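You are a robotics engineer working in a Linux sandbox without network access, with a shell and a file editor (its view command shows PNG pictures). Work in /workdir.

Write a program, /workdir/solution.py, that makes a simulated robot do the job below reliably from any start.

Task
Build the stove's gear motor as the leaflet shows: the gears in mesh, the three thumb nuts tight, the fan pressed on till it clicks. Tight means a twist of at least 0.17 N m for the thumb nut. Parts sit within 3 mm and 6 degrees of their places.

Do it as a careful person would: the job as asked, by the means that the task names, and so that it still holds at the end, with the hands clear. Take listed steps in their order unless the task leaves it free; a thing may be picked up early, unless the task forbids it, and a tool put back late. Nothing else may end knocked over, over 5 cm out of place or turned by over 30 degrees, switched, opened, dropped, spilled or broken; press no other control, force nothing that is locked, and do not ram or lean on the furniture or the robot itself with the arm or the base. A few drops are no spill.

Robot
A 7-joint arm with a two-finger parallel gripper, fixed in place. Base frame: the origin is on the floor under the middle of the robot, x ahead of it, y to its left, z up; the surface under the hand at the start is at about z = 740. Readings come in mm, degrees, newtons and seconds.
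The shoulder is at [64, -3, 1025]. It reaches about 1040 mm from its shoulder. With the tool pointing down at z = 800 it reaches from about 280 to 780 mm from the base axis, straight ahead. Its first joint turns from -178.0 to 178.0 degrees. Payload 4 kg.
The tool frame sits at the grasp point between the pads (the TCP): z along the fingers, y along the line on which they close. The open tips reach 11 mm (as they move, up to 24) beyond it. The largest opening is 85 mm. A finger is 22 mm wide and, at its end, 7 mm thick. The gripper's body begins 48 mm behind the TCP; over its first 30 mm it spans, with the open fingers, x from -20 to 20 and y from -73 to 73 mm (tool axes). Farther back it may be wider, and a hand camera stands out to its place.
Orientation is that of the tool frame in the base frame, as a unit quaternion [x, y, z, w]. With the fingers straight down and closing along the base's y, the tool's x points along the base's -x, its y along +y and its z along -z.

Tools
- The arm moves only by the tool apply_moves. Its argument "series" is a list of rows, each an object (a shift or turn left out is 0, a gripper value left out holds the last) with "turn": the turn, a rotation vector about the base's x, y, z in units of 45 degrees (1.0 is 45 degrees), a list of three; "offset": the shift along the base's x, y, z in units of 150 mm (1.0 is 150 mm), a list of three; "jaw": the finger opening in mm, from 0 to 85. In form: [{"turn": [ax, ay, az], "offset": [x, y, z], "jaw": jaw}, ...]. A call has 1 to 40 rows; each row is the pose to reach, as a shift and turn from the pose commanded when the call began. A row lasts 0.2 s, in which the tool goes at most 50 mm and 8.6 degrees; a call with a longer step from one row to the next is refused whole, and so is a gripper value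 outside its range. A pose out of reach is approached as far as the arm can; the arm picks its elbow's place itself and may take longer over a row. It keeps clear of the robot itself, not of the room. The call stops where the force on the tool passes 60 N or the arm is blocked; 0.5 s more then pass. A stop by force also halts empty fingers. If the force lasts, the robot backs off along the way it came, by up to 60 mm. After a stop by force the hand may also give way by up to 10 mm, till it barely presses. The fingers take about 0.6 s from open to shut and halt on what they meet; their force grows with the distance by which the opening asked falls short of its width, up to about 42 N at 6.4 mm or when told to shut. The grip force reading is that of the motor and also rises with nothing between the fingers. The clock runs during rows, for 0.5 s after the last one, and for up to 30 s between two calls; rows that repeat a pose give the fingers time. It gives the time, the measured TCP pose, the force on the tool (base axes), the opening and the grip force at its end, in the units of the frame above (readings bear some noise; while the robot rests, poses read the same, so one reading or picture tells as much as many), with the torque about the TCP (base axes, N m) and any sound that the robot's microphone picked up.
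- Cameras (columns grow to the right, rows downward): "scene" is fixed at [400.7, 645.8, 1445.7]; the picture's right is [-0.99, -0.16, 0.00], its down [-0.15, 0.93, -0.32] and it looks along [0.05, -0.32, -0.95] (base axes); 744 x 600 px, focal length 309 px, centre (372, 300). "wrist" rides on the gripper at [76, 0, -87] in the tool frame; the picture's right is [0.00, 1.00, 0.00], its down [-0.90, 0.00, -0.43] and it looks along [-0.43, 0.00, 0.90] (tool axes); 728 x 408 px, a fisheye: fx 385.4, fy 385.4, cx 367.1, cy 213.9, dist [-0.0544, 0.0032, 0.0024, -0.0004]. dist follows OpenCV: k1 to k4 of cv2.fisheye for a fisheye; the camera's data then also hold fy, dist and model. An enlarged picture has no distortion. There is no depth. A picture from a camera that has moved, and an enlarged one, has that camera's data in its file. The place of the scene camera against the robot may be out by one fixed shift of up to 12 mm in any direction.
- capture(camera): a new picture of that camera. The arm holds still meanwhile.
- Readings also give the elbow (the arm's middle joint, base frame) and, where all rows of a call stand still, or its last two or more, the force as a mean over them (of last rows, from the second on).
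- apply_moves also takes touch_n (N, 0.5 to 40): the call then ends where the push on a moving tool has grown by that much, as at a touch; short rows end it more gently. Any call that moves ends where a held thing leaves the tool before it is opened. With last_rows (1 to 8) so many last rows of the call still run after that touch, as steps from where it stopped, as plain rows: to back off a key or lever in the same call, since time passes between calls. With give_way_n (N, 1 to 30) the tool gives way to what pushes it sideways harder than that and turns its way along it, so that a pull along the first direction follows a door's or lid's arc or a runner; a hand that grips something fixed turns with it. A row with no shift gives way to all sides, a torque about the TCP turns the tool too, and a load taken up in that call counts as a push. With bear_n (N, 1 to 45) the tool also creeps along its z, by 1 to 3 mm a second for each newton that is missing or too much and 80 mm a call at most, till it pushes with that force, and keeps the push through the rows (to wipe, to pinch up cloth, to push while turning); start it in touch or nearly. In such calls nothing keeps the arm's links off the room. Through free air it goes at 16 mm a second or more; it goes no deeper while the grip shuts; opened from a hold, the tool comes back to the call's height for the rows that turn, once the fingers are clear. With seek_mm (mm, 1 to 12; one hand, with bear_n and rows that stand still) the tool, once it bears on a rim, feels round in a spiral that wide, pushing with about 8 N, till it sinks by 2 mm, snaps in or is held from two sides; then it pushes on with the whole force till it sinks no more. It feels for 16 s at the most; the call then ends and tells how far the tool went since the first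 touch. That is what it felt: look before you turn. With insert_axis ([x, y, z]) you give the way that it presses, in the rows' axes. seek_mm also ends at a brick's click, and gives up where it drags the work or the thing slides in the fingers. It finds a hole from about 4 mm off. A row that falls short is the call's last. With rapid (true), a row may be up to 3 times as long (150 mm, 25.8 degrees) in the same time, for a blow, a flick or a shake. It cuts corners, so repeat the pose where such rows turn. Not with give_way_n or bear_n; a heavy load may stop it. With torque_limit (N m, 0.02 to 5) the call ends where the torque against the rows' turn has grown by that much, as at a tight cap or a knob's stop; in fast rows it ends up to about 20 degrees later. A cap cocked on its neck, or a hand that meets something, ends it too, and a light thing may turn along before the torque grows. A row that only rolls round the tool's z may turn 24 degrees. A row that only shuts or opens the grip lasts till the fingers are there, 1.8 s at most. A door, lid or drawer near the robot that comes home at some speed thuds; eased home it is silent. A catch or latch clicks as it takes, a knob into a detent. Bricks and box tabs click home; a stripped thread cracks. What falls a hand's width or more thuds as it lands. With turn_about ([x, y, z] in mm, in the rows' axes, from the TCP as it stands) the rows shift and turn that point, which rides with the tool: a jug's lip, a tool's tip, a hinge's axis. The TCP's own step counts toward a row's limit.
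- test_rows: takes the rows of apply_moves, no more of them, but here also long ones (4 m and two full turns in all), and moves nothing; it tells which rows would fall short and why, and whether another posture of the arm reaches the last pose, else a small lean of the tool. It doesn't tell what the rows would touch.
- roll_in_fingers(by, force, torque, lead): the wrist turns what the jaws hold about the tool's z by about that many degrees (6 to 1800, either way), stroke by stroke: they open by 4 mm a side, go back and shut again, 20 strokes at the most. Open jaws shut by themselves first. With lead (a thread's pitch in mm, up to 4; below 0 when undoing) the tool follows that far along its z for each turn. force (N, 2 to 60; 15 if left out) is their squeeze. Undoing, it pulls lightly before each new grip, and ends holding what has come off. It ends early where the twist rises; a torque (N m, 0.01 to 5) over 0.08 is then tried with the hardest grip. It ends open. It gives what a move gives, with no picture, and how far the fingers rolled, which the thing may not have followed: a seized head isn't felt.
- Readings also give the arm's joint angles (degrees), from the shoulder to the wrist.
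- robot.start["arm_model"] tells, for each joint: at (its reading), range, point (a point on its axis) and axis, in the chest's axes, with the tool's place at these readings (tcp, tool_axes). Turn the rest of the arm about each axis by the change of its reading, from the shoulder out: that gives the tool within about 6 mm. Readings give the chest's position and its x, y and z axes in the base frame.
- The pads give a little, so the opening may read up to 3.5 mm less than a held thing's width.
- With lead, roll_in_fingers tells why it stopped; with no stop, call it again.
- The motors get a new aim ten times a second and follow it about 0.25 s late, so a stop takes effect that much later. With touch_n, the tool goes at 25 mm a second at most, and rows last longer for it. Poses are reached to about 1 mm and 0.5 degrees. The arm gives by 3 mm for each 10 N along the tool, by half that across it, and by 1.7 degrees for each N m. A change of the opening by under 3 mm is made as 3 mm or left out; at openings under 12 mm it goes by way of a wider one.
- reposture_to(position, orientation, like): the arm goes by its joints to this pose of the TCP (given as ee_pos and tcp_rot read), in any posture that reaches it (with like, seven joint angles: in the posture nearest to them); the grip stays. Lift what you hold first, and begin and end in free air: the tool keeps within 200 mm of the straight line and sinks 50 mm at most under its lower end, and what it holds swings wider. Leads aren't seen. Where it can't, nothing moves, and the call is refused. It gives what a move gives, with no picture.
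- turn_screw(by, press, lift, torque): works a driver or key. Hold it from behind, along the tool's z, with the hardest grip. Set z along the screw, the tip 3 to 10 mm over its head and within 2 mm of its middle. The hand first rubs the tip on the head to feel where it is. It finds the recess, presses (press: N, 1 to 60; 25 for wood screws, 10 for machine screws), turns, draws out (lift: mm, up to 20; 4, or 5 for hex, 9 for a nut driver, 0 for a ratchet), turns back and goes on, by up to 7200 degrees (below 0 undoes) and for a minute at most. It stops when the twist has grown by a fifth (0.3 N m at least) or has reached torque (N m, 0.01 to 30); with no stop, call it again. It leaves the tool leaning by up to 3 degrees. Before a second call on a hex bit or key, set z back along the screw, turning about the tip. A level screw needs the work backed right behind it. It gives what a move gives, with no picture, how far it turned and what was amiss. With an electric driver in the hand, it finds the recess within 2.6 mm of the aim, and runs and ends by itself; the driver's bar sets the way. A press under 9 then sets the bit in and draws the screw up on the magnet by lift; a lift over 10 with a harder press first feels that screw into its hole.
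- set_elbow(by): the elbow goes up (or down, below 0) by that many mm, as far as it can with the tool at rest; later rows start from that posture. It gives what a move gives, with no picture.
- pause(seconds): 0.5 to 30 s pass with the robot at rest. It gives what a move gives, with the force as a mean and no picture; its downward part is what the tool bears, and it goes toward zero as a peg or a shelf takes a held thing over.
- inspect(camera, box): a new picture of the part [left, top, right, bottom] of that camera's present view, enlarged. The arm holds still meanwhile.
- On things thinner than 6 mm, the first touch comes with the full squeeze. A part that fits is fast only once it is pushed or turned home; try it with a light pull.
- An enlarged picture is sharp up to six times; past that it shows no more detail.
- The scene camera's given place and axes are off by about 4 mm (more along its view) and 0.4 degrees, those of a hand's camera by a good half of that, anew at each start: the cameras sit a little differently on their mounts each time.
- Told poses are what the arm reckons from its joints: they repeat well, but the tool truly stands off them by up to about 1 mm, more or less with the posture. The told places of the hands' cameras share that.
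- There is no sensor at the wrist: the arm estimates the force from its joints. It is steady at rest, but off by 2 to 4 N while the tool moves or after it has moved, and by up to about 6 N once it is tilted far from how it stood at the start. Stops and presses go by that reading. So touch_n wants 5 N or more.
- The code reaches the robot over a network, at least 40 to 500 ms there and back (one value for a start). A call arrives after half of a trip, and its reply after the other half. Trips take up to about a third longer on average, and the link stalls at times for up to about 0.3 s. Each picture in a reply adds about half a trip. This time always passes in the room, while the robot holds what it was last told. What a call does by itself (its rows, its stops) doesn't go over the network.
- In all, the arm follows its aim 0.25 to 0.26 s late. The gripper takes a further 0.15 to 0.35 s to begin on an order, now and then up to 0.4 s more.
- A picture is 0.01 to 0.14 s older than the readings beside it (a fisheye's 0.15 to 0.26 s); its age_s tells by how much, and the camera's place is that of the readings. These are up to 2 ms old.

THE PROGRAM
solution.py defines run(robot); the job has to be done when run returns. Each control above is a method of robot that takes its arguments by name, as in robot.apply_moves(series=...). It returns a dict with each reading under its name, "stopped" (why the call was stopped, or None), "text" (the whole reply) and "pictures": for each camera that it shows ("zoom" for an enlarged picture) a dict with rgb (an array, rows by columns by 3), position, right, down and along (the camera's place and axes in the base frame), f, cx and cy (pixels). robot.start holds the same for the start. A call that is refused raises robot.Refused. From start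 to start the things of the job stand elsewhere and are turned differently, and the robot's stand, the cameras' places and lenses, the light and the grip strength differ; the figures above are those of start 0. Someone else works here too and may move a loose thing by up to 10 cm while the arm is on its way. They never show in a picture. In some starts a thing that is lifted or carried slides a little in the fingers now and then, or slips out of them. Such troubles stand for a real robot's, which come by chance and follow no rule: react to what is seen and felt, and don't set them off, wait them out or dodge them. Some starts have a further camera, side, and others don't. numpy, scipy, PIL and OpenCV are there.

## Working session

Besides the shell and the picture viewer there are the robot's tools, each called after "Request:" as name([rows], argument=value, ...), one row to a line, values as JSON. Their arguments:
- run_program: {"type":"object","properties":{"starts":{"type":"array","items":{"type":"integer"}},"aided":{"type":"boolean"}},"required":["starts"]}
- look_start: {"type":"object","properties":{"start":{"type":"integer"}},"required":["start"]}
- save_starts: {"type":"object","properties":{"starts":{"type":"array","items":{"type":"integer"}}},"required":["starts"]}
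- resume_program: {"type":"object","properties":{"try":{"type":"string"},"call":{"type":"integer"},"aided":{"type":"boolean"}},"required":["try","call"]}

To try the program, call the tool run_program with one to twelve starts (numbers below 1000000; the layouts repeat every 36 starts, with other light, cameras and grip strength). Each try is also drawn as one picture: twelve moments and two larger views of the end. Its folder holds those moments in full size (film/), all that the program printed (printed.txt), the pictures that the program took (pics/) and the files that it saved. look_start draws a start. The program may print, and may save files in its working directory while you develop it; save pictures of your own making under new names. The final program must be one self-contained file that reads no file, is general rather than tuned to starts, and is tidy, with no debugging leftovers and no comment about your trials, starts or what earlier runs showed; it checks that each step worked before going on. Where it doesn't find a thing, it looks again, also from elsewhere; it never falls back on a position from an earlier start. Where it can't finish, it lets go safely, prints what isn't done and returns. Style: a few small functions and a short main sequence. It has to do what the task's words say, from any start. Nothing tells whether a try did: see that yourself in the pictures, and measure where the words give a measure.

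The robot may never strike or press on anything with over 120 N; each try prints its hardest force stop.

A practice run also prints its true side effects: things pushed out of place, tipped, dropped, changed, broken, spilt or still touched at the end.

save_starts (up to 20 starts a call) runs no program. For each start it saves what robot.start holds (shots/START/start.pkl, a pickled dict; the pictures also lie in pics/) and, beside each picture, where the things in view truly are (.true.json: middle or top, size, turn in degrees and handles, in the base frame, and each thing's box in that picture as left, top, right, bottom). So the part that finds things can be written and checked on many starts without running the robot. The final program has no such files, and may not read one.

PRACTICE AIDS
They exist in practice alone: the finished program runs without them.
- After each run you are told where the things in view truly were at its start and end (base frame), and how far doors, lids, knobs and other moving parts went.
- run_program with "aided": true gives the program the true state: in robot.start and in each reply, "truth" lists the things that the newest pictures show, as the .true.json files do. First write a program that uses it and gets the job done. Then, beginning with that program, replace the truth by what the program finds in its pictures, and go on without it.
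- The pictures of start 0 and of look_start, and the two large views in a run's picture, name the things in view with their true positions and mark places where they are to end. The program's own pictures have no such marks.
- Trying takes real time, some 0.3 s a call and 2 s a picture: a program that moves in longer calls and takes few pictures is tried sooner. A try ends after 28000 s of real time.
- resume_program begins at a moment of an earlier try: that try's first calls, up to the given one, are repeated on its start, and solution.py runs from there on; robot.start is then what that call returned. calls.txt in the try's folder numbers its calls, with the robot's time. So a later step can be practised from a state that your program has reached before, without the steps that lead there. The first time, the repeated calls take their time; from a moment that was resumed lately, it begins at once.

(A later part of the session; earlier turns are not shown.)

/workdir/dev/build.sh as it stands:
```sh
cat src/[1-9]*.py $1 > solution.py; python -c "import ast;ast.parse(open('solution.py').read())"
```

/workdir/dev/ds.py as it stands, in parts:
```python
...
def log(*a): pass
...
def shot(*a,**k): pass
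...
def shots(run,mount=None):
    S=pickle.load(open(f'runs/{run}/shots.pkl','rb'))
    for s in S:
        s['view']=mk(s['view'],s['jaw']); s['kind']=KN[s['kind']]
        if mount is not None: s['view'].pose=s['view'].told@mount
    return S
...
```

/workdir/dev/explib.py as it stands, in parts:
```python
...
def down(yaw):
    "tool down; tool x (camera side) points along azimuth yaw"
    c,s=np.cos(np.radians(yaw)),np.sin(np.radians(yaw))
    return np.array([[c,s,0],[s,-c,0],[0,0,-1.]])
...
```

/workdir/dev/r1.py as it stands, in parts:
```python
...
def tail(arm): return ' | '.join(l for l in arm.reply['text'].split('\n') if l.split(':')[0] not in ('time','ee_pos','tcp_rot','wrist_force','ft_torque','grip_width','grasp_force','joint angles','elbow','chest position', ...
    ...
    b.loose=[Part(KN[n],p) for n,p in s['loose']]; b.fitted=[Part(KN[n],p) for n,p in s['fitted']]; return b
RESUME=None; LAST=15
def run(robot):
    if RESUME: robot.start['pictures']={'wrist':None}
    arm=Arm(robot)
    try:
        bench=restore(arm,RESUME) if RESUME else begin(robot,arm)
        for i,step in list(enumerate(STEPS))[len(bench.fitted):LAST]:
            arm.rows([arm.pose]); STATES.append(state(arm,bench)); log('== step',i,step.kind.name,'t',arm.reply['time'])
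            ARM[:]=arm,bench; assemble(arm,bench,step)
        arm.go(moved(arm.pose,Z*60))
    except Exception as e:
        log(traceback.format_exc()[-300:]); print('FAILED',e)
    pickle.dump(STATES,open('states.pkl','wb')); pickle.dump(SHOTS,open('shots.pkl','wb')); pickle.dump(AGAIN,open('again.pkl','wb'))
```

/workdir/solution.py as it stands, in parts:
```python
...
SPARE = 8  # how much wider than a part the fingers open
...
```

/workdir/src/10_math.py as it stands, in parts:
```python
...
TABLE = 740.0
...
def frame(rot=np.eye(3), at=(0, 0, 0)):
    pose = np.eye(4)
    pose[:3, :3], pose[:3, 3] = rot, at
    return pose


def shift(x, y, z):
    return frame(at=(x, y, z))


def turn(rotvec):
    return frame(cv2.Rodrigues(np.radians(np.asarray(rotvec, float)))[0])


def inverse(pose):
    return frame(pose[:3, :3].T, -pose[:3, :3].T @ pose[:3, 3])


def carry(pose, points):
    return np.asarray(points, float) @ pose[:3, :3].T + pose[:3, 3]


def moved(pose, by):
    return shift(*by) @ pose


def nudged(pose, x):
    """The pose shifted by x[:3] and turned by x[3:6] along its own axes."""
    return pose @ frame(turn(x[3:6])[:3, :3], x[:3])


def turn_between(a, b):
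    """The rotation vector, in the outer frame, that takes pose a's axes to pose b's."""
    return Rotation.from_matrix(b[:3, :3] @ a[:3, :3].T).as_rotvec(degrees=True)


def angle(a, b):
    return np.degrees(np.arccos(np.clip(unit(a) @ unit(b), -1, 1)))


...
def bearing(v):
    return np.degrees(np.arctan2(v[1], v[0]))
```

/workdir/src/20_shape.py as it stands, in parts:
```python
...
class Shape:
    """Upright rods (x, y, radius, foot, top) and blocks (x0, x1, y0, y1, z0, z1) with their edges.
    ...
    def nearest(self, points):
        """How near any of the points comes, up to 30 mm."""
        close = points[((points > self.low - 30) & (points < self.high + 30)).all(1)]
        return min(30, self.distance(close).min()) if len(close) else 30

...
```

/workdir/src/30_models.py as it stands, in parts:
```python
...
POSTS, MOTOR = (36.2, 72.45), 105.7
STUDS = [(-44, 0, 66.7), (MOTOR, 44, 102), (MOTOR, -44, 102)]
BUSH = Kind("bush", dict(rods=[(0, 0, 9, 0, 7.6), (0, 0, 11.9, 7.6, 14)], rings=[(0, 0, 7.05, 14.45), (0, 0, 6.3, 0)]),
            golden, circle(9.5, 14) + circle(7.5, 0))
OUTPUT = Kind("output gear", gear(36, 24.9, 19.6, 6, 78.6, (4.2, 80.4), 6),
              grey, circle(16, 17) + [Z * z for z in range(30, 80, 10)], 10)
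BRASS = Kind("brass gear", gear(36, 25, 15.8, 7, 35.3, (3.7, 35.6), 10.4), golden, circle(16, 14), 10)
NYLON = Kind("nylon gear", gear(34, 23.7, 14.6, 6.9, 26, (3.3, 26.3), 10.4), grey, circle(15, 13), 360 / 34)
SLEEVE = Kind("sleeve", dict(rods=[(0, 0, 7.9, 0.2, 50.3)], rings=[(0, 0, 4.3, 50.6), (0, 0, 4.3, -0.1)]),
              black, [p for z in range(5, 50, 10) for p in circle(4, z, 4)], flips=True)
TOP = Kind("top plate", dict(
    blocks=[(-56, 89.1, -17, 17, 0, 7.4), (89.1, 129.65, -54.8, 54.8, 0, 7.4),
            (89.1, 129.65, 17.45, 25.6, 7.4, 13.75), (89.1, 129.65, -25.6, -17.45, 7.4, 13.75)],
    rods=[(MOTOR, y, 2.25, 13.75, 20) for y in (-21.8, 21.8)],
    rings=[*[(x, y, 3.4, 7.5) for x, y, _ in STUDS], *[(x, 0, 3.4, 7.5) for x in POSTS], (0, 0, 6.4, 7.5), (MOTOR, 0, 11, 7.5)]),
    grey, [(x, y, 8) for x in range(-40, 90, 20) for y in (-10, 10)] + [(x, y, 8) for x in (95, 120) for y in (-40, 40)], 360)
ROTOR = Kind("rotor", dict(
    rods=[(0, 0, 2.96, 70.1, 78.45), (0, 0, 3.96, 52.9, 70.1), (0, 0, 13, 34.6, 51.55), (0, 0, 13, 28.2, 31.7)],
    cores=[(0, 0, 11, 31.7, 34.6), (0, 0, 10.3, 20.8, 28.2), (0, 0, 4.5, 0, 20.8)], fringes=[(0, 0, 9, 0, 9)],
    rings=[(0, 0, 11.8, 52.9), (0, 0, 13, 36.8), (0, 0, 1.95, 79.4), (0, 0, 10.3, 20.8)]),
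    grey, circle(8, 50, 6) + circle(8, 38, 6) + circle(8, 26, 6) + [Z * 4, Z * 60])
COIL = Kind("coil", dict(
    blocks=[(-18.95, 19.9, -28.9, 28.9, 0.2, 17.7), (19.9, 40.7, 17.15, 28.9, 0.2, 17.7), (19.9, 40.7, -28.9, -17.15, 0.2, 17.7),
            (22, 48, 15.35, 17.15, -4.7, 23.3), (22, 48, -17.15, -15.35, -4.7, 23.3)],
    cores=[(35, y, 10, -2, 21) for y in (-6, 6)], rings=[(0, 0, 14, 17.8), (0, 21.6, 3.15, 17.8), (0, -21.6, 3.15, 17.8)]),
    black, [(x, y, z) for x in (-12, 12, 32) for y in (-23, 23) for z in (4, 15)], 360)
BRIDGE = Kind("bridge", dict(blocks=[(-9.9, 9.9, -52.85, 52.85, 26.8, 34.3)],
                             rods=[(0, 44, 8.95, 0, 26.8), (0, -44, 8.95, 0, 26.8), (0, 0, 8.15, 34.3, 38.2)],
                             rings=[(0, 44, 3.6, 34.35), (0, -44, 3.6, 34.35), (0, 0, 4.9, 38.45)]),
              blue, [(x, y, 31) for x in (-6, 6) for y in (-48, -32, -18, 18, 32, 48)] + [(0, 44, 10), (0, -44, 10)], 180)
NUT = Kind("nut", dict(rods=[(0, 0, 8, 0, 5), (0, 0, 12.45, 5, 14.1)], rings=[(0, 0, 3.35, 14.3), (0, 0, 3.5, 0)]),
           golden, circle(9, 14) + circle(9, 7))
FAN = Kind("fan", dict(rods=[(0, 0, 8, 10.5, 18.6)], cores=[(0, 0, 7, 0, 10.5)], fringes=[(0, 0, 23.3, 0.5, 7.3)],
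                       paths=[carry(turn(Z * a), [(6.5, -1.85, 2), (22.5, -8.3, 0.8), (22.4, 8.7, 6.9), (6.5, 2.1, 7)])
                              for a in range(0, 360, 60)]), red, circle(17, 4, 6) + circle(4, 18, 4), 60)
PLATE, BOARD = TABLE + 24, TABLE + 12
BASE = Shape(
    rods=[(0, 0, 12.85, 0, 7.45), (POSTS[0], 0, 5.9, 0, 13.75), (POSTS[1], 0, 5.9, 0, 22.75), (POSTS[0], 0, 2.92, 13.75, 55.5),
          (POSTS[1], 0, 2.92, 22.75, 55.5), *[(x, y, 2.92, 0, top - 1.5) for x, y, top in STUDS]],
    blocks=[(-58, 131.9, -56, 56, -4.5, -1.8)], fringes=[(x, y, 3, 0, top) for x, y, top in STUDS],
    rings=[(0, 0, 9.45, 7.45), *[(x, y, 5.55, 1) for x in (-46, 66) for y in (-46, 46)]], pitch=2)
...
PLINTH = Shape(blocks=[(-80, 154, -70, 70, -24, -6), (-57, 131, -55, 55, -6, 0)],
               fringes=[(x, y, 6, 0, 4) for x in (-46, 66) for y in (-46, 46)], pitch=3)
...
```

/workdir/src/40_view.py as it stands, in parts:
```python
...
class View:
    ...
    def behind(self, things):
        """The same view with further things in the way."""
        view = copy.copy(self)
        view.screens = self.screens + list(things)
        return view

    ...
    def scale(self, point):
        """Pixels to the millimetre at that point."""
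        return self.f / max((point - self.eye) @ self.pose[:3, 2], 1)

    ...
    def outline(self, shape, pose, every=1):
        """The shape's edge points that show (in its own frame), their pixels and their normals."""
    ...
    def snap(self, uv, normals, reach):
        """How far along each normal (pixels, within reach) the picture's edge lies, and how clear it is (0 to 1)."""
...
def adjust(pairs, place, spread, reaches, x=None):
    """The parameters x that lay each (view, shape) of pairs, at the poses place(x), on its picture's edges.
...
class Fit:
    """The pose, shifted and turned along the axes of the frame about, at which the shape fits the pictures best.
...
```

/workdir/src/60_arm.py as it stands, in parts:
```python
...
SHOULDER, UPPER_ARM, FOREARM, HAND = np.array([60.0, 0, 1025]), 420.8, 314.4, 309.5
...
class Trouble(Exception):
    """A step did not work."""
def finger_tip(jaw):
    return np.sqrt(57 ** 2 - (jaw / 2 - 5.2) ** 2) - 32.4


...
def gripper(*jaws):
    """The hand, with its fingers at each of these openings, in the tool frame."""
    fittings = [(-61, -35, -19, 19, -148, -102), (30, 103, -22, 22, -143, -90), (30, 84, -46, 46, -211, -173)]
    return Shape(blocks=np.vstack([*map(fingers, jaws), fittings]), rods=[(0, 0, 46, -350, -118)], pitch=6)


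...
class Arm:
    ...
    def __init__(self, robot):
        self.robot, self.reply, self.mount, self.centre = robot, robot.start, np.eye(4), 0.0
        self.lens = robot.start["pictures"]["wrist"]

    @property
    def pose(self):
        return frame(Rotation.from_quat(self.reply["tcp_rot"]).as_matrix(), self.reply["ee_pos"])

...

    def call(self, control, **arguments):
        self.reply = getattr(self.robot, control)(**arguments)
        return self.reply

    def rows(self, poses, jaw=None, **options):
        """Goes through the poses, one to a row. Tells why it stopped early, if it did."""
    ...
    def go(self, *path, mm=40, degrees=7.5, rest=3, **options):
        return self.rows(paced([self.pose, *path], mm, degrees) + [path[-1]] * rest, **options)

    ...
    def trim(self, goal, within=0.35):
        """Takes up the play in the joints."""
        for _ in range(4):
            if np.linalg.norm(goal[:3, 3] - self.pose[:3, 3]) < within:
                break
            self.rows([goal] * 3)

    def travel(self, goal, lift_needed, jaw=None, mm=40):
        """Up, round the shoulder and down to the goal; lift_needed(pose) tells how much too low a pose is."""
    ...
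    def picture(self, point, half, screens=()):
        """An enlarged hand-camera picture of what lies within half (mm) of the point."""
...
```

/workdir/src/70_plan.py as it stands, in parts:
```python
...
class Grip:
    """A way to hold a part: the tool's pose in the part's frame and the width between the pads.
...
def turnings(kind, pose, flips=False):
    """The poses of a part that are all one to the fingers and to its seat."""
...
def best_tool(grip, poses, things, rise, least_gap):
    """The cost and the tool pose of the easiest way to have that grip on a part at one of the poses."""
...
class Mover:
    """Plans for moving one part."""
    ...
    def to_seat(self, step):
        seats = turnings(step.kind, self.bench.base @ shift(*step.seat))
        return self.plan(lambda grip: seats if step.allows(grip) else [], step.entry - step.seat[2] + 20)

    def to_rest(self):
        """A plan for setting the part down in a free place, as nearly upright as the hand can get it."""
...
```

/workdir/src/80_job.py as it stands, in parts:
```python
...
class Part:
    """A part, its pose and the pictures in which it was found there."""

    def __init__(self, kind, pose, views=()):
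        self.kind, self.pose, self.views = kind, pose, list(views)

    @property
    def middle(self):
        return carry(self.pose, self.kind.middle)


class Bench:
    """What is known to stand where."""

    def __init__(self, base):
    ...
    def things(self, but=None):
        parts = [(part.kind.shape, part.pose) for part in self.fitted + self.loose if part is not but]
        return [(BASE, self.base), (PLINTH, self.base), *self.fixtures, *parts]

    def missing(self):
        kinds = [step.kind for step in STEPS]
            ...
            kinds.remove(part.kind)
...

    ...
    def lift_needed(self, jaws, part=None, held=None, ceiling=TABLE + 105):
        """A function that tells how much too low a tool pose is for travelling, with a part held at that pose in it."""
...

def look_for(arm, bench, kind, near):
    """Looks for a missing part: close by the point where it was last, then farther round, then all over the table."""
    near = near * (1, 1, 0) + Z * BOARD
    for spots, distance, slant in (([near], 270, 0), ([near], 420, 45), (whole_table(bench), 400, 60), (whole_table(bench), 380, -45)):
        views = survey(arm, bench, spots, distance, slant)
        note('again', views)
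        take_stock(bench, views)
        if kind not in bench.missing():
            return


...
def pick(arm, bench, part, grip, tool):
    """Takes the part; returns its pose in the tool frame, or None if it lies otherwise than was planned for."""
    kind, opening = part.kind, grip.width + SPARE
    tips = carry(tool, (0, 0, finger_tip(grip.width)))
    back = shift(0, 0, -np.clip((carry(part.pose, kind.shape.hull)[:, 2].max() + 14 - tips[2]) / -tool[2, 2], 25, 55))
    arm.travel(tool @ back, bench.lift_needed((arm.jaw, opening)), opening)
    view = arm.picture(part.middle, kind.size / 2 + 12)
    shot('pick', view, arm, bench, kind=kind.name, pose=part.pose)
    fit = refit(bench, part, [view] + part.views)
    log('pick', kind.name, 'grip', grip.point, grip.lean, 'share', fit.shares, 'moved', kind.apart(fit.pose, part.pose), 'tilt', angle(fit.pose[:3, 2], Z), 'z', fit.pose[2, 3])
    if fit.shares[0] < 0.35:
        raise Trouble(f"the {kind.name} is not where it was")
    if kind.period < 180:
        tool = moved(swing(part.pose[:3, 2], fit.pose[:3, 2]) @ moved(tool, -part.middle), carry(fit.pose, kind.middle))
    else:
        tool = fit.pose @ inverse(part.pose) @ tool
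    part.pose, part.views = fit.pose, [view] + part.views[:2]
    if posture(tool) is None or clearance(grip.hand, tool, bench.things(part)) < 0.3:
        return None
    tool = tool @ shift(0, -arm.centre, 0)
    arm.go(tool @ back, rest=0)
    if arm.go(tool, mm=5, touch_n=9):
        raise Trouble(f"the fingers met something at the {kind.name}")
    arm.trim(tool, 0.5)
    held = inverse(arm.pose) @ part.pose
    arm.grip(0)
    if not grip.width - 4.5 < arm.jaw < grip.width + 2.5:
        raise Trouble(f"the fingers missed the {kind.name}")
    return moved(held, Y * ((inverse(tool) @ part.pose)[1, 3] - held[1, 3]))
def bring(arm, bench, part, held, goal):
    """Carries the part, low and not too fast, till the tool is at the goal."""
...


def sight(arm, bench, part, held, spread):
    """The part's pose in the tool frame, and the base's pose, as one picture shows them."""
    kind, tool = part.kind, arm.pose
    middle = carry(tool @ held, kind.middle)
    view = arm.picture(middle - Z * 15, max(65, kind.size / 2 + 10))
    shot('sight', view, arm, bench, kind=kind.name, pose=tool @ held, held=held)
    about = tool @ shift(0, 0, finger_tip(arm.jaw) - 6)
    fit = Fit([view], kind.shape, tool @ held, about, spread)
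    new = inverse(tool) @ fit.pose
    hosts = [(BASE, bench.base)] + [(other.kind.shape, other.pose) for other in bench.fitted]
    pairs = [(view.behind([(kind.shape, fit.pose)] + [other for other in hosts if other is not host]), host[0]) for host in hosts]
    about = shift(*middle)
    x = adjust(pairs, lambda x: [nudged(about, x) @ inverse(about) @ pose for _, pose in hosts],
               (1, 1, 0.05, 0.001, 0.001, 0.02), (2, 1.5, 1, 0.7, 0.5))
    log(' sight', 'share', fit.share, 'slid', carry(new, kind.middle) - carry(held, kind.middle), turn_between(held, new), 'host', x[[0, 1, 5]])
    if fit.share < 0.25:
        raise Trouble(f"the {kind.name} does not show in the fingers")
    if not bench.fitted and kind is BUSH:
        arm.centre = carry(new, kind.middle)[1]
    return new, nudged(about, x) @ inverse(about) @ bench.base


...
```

```bash
cd /workdir; python - <<'E'
p='src/80_job.py'; s=open(p).read()
a=s.index('def sight('); 
new='''def sight(arm, bench, part, held):
    """The part's pose in the tool frame, and the base's pose, as one picture shows them."""
    kind, tool = part.kind, arm.pose
    middle = carry(tool @ held, kind.middle)
    view = arm.picture(middle - Z * 15, max(65, kind.size / 2 + 10))
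    shot('sight', view, arm, bench, kind=kind.name, pose=tool @ held, held=held)
    pads, spin = tool @ shift(0, 0, finger_tip(arm.jaw) - 6), 0.3 if kind.period >= 180 else 2
    as_taken = Fit([view], kind.shape, tool @ held, pads, (1.5, 1.5, 0.2, 0.3, 0.7, spin))
    slid = max((Fit([view], kind.shape, moved(pads @ turn(Y * swung) @ inverse(pads) @ tool @ held, -Z * sunk), pads, (2, 1.5, 2, 0.7, 3, spin))
                for sunk in (0, 2.5, 5) for swung in (0, -4, 4)), key=lambda fit: fit.share)
    fit = slid if slid.share > as_taken.share + 0.09 else as_taken
    new = inverse(tool) @ fit.pose
    hosts = [(BASE, bench.base)] + [(other.kind.shape, other.pose) for other in bench.fitted]
    pairs = [(view.behind([(kind.shape, fit.pose)] + [other for other in hosts if other is not host]), host[0]) for host in hosts]
    about = shift(*middle)
    x = adjust(pairs, lambda x: [nudged(about, x) @ inverse(about) @ pose for _, pose in hosts],
               (1, 1, 0.05, 0.001, 0.001, 0.02), (2, 1.5, 1, 0.7, 0.5))
    log(' sight', 'share', as_taken.share, slid.share, 'slid', carry(new, kind.middle) - carry(held, kind.middle), turn_between(held, new), 'host', x[[0, 1, 5]])
    if fit.share < 0.3:
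        raise Trouble(f"the {kind.name} does not show in the fingers")
    if kind is BUSH:
        arm.centre = carry(new, kind.middle)[1]
    return new, nudged(about, x) @ inverse(about) @ bench.base


def let_go(arm):
    arm.grip(arm.jaw + SPARE + 1)
    arm.go(arm.pose @ shift(0, 0, -32), mm=10)


def set_down(arm, bench, part, held, tool):
    """Sets the part down, by touch, with the tool at about that pose."""
    bring(arm, bench, part, held, moved(tool, Z * 15))
    low = min(carry(tool @ held, part.kind.shape.hull)[:, 2].min(), carry(tool, gripper(round(arm.jaw)).hull)[:, 2].min())
    arm.go(moved(tool, Z * 7), mm=5, rest=0)
    r = arm.go(moved(tool, -Z * (low - (TABLE if low < BOARD - 2 else BOARD) + 2)), mm=2, touch_n=7, rest=1)
    part.pose = arm.pose @ held
    log(' set down', part.middle, 'tilt', angle(part.pose[:3, 2], Z), 'off', arm.pose[2, 3] - tool[2, 3], r)
    let_go(arm)


def seat_for(step, base, pose):
    """The part's seat, turned as nearly as may be like that pose."""
    yaw, period = bearing((inverse(base) @ pose)[:3, 0]), step.kind.period
    return base @ shift(*step.seat) @ turn(Z * (yaw if period < 180 else round(yaw / period) * period))


def where(arm, goal, tag):
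    log(' ', tag, 'off', frame(turn(Z * bearing(goal[:3, 0]))[:3, :3])[:3, :3].T @ (arm.pose[:3, 3] - goal[:3, 3]), 'F', arm.reply['wrist_force'][2], 'jaw', arm.jaw, tail(arm))


def insert(arm, bench, part, held, step, tool):
    """Lowers the part onto its seat; returns the base's pose as seen from there."""
    drop = step.entry - step.seat[2]
    bring(arm, bench, part, held, moved(seat_for(step, bench.base, tool @ held) @ inverse(held), Z * (drop + 13)))
    for last in (False, True):
        held, base = sight(arm, bench, part, held)
        goal = seat_for(step, base, tool @ held) @ inverse(held)
        for up in (9, 5.5, 2.5):
            if arm.go(moved(goal, Z * (drop + up)), mm=3, rest=1, touch_n=9):
                break
        where(arm, goal, 'above')
        arm.go(moved(goal, -Z * 3), mm=2.5, touch_n=9, rest=1)
        where(arm, goal, 'lowered')
        high = arm.pose[2, 3] - goal[2, 3]
        if high < drop - 0.5 or last:
            break
        held = moved(held, goal[2, :3] * -max(0, high - drop))
        arm.go(moved(arm.pose, Z * 13), mm=8)
    work_down(arm, step, held, goal)
    part.pose = arm.pose @ held
    return base


def work_down(arm, step, held, goal):
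    """Gets a part that has stopped short on down: turns a gear till its teeth mesh, else feels for the way."""
    twists, forces = [11, 22, -11, -22, 5, -5] * step.meshes, [12, 17, 22]
    while (high := arm.pose[2, 3] - goal[2, 3]) > step.slack:
        if twists and high < 10:
            twisted = goal @ held @ turn(Z * twists.pop(0)) @ inverse(held)
            arm.go(moved(arm.pose, Z * 3.5), moved(twisted, Z * (high + 3.5)), mm=3, degrees=5, rest=1)
            arm.go(moved(twisted, -Z * 3), mm=2, touch_n=10, rest=1)
            where(arm, goal, 'twisted')
        elif forces:
            arm.rows([arm.pose] * 10, bear_n=forces.pop(0), seek_mm=2.5, insert_axis=[0, 0, -1])
            where(arm, goal, 'sought')
        elif high > step.slack + 4:
            raise Trouble(f"the {step.kind.name} did not go down")
        else:
            break


def press_home(arm, bench, part, step, base):
    """Presses on the part's top with the shut fingertips, till it clicks or is down."""
    arm.heard.clear()
    arm.rows([arm.pose] * 4, bear_n=15)
    let_go(arm)
    tips = Grip((0, 0, part.kind.shape.high[2]), 0, 0, 0)
    _, tool = best_tool(tips, turnings(BUSH, base @ shift(*step.seat)), bench.things(part), 40, 0)
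    if tool is None:
        raise Trouble(f"there is no room to press the {part.kind.name}")
    arm.travel(moved(tool, Z * 22), bench.lift_needed((arm.jaw, 0), ceiling=TABLE), 0)
    arm.grip(0)
    arm.trim(moved(tool, Z * 15))
    arm.go(tool, mm=2.5, touch_n=8, rest=1)
    log('  touch', arm.pose[2, 3] - tool[2, 3])
    for force in (20, 32, 45):
        if not arm.heard:
            arm.rows([arm.pose] * 8, bear_n=force)
            log('  pressed', force, arm.pose[:3, 3] - tool[:3, 3], arm.reply['wrist_force'][2], tail(arm))
    if not arm.heard and (part.kind is FAN or arm.pose[2, 3] - tool[2, 3] > 1 or 1):
        arm.go(moved(arm.pose, -Z * 3), mm=1, rest=5)
        log('  pushed', arm.pose[:3, 3] - tool[:3, 3], arm.reply['wrist_force'][2], arm.reply['stopped'], tail(arm))
    arm.go(moved(arm.pose, Z * 45), mm=10)
    if part.kind is FAN and not arm.heard:
        raise Trouble("the fan did not click")


def tighten(arm, bench, part, step, base):
    """Rolls the nut down its stud till it is tight."""
    z = arm.pose[2, 3]
    for _ in range(4):
        stopped = arm.call("roll_in_fingers", by=1800, lead=1.0, torque=0.27, force=15)["stopped"]
        log('  roll', arm.pose[2, 3] - z, arm.jaw, tail(arm))
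        if stopped:
            break
    TWIST_TEST(arm, step)
    arm.go(arm.pose @ shift(0, 0, -32), mm=10)
    if "torque" not in (stopped or ""):
        raise Trouble("the nut did not come tight")


def release(arm, *_):
    let_go(arm)


class Step:
    """A part's seat on the base, the height of its foot when it first meets what takes it, and how it is finished off.

    slack is how far above its seat it may stop before that; most_lean, how far the hand may lean.
    """

    def __init__(self, kind, seat, entry, finish=release, slack=3, most_lean=38, meshes=False):
        self.kind, self.seat, self.entry = kind, np.array(seat, float), entry
        self.finish, self.slack, self.most_lean, self.meshes = finish, slack, most_lean, meshes

    def allows(self, grip):
        return abs(grip.lean) <= self.most_lean and not grip.cant and not (grip.aside and self.finish is tighten)


STEPS = [Step(BUSH, (0, 0, 0), 8, press_home, 7.5, 15), Step(OUTPUT, (0, 0, 2), 14.6),
         Step(BRASS, (POSTS[0], 0, 14), 57, meshes=True), Step(NYLON, (POSTS[1], 0, 23), 57, meshes=True),
         *[Step(SLEEVE, (x, y, 0), top) for x, y, top in STUDS],
         Step(TOP, (0, 0, 51), 102), Step(ROTOR, (MOTOR, 0, 31), 60, meshes=True),
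         Step(COIL, (MOTOR, 0, 65), 111), Step(BRIDGE, (MOTOR, 0, 59), 102),
         *[Step(NUT, (x, y, z), top, tighten, top - z - 0.5, 0) for (x, y, top), z in zip(STUDS, (59, 93.5, 93.5))],
         Step(FAN, (MOTOR, 0, 101.6), 110.4, press_home, 8.3, 15)]


def check_seated(arm, bench, part, step, base):
    """Looks whether the part sits in its seat, and if so takes it off the list of loose parts."""
    kind, seat = part.kind, seat_for(step, base, part.pose)
    view = arm.picture(carry(seat, kind.middle), max(45, kind.size / 2 + 12))
    shot('seated', view, arm, bench, kind=kind.name, pose=seat, base=base)
    view = view.behind(bench.things(part))
    yaws = np.arange(0, kind.period, max(5, kind.period / 6)) if 0 < kind.period < 180 else [0]
    fits = [Fit([view], kind.shape, moved(seat, Z * up) @ turn(Z * yaw), seat, (0.25, 0.25, 3, 0.3, 0.3, 5 if kind.period < 180 else 0.3))
            for up in (0, 3.5, 7) for yaw in yaws]
    fit = max(fits, key=lambda fit: fit.share)
    off = carry(inverse(seat), fit.pose[:3, 3])
    log(' seated share', fit.share, 'off', off, 'tilt', angle(fit.pose[:3, 2], Z))
    part.pose, part.views = bench.base @ inverse(base) @ fit.pose, []
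    if fit.share < 0.33 or abs(off[2]) > 2.2:
        raise Trouble(f"the {kind.name} does not show in its seat")
    bench.loose.remove(part)
    bench.fitted.append(part)


def move(arm, bench, part, step=None):
    """Brings the part to the step's seat; or else, or with no step, to a free place where it can be taken better."""
    mover = Mover(bench, part)
    direct = step and mover.to_seat(step)
    grip, start, end = direct or mover.to_rest() or (None,) * 3
    if grip is None:
        raise Trouble(f"there is no way to take the {part.kind.name}")
    held = pick(arm, bench, part, grip, start)
    if part.kind.flips and (end @ held)[2, 2] < 0:
        held = held @ shift(*2 * part.kind.middle) @ turn(X * 180)
    try:
        if not direct:
            return set_down(arm, bench, part, held, end)
        base = insert(arm, bench, part, held, step, end)
    except Trouble:
        part.pose = arm.pose @ held
        if arm.holds:
            set_down(arm, bench, part, held, start)
        raise
    step.finish(arm, bench, part, step, base)
    check_seated(arm, bench, part, step, base)


def attempt(arm, bench, part, step=None):
    """Moves the part, and unless it then sits in its seat, looks where it has got to."""
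    try:
        move(arm, bench, part, step)
    except Trouble as trouble:
        log('TROUBLE', trouble, 'jaw', arm.jaw, 'at', arm.pose[:3, 3], 't', arm.reply['time'])
        print(f"{trouble}; looking again")
        let_go(arm)
    if part in bench.loose:
        look_for(arm, bench, part.middle)


def clear_site(arm, bench):
    """Sets aside the parts that lie on the base, or so near that the build would hem them in."""
    for _ in range(6):
        near = [part for part in bench.loose if part.kind is not STEPS[0].kind
                and PLINTH.nearest(carry(inverse(bench.base), carry(part.pose, part.kind.shape.hull)) * (1, 1, 0) - Z * 10) < 15]
        near = [part for part in near if Mover(bench, part).to_rest()]
        if not near:
            break
        log('== aside', near[0].kind.name, carry(inverse(bench.base), near[0].middle))
        attempt(arm, bench, near[0])


def assemble(arm, bench, step):
    done = len(bench.fitted)
    for _ in range(9):
        parts = [part for part in bench.loose if part.kind is step.kind]
        if parts:
            attempt(arm, bench, max(parts, key=lambda part: abs(part.pose[2, 2]) - np.linalg.norm(part.middle - SHOULDER) / 1000), step)
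        else:
            look_for(arm, bench, bench.base[:3, 3])
            if not any(part.kind is step.kind for part in bench.loose):
                raise Trouble(f"no {step.kind.name} is to be seen")
        if len(bench.fitted) > done:
            return
    raise Trouble(f"the {step.kind.name} could not be put in")
'''
s=s[:a]+new
s=s.replace('''def look_for(arm, bench, kind, near):
    """Looks for a missing part: close by the point where it was last, then farther round, then all over the table."""''','''def look_for(arm, bench, near):
    """Looks close by that point, then farther round, then all over the table, till no part is missing."""''')
s=s.replace("        if kind not in bench.missing():\n","        if not bench.missing():\n")
s=s.replace('''"""Takes the part; returns its pose in the tool frame, or None if it lies otherwise than was planned for."""''','''"""Takes the part; returns its pose in the tool frame."""''')
s=s.replace('''< 0.3:
        return None
''','''< 0.3:
        raise Trouble(f"the {kind.name} lies otherwise than it seemed")
''')
open(p,'w').write(s)
p='src/60_arm.py'; s=open(p).read()
s=s.replace('''        self.lens = robot.start["pictures"]["wrist"]
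''','''        self.lens, self.heard = robot.start["pictures"]["wrist"], []
''')
s=s.replace('''    def call(self, control, **arguments):
        self.reply = getattr(self.robot, control)(**arguments)
''','''    @property
    def holds(self):
        return self.jaw > 3 and self.reply["grasp_force"] > 15

    def call(self, control, **arguments):
        self.reply = getattr(self.robot, control)(**arguments)
        self.heard += [sound for sound in ("snap", "click") if sound in self.reply["text"]]
''')
open(p,'w').write(s)
p='src/30_models.py'; s=open(p).read()
s=s.replace('''cores=[(0, 0, 7, 0, 10.5)], fringes''','''cores=[(0, 0, 7, 0, 10.5)], rings=[(0, 0, 6.7, 19.8)], fringes''')
open(p,'w').write(s)
p='dev/r1.py'; s=open(p).read()
s=s.replace("        for i,step in list(enumerate(STEPS))","        ARM[:]=arm,bench\n        if not RESUME: clear_site(arm,bench)\n        for i,step in list(enumerate(STEPS))")
s=s.replace("RESUME=None;",'''def TWIST_TEST(arm,step):
    if step is not STEPS[11] or not TWIST: return
    arm.grip(0); p=arm.pose; out=[]
    for k in range(1,26):
        arm.rows([arm.pose@turn(Z*(2 if k<12 else 6))]*4)
        out.append(f"{turn_between(p,arm.pose)[2]:.1f}:{arm.reply['ft_torque'][2]:.2f}"+(tail(arm) if 'heard' in tail(arm) else ''))
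        if 'heard' in tail(arm): break
    log('  twist test',*out); arm.grip(arm.jaw+9)
TWIST=True
RESUME=None;''')
open(p,'w').write(s)
E
cat > dev/t15.py <<'E'
exec(open('dev/ds.py').read())
S=shots('016_start18'); ims=[]
for s in S:
    if s['kind'] is FAN and s['tag']=='pick':
        for r,z in ((6.4,20),(6.7,19.8),(7,19.6),(6.5,19.5)):
            sh=Shape(rings=[(0,0,r,z)],pitch=1); sh.bulk=sh.rods
            v=s['view']; _,uv,n=v.outline(sh,s['pose']); off,cl=v.snap(uv,n,6); print(r,z,(off/v.scale(s['pose'][:3,3]))[::5].round(2))
E
python dev/t15.py
```

```text
6.4 20 [-0.56 -0.51 -0.62  0.33 -0.66 -0.48 -0.44 -0.51]
6.7 19.8 [-0.17 -0.11 -0.18 -0.3  -0.42 -0.33 -0.7  -0.28 -0.17]
7 19.6 [ 0.21  0.3   0.22  0.04 -0.12 -0.62 -0.52 -0.04  0.15]
6.5 19.5 [-0.3  -0.14 -0.26 -0.55  0.14 -0.68 -0.61 -0.51]
6.4 20 [-0.47 -0.44 -0.53 -0.54 -0.6  -0.07  0.06 -0.58]
6.7 19.8 [-0.06 -0.05 -0.16 -0.36 -0.44 -0.51 -0.49 -0.27 -0.08]
7 19.6 [ 0.35  0.34  0.16 -0.1  -0.25 -0.34 -0.25  0.08  0.31]
6.5 19.5 [-0.09 -0.13 -0.43 -0.69 -0.25  0.09 -0.66 -0.27]
```

```bash
cd /workdir; sed -i 's/rings=\[(0, 0, 6.7, 19.8)\]/rings=[(0, 0, 7, 19.8)]/' src/30_models.py; sh dev/build.sh dev/r1.py; python -m pyflakes solution.py 2>/dev/null | head
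```

```text
(no output)
```

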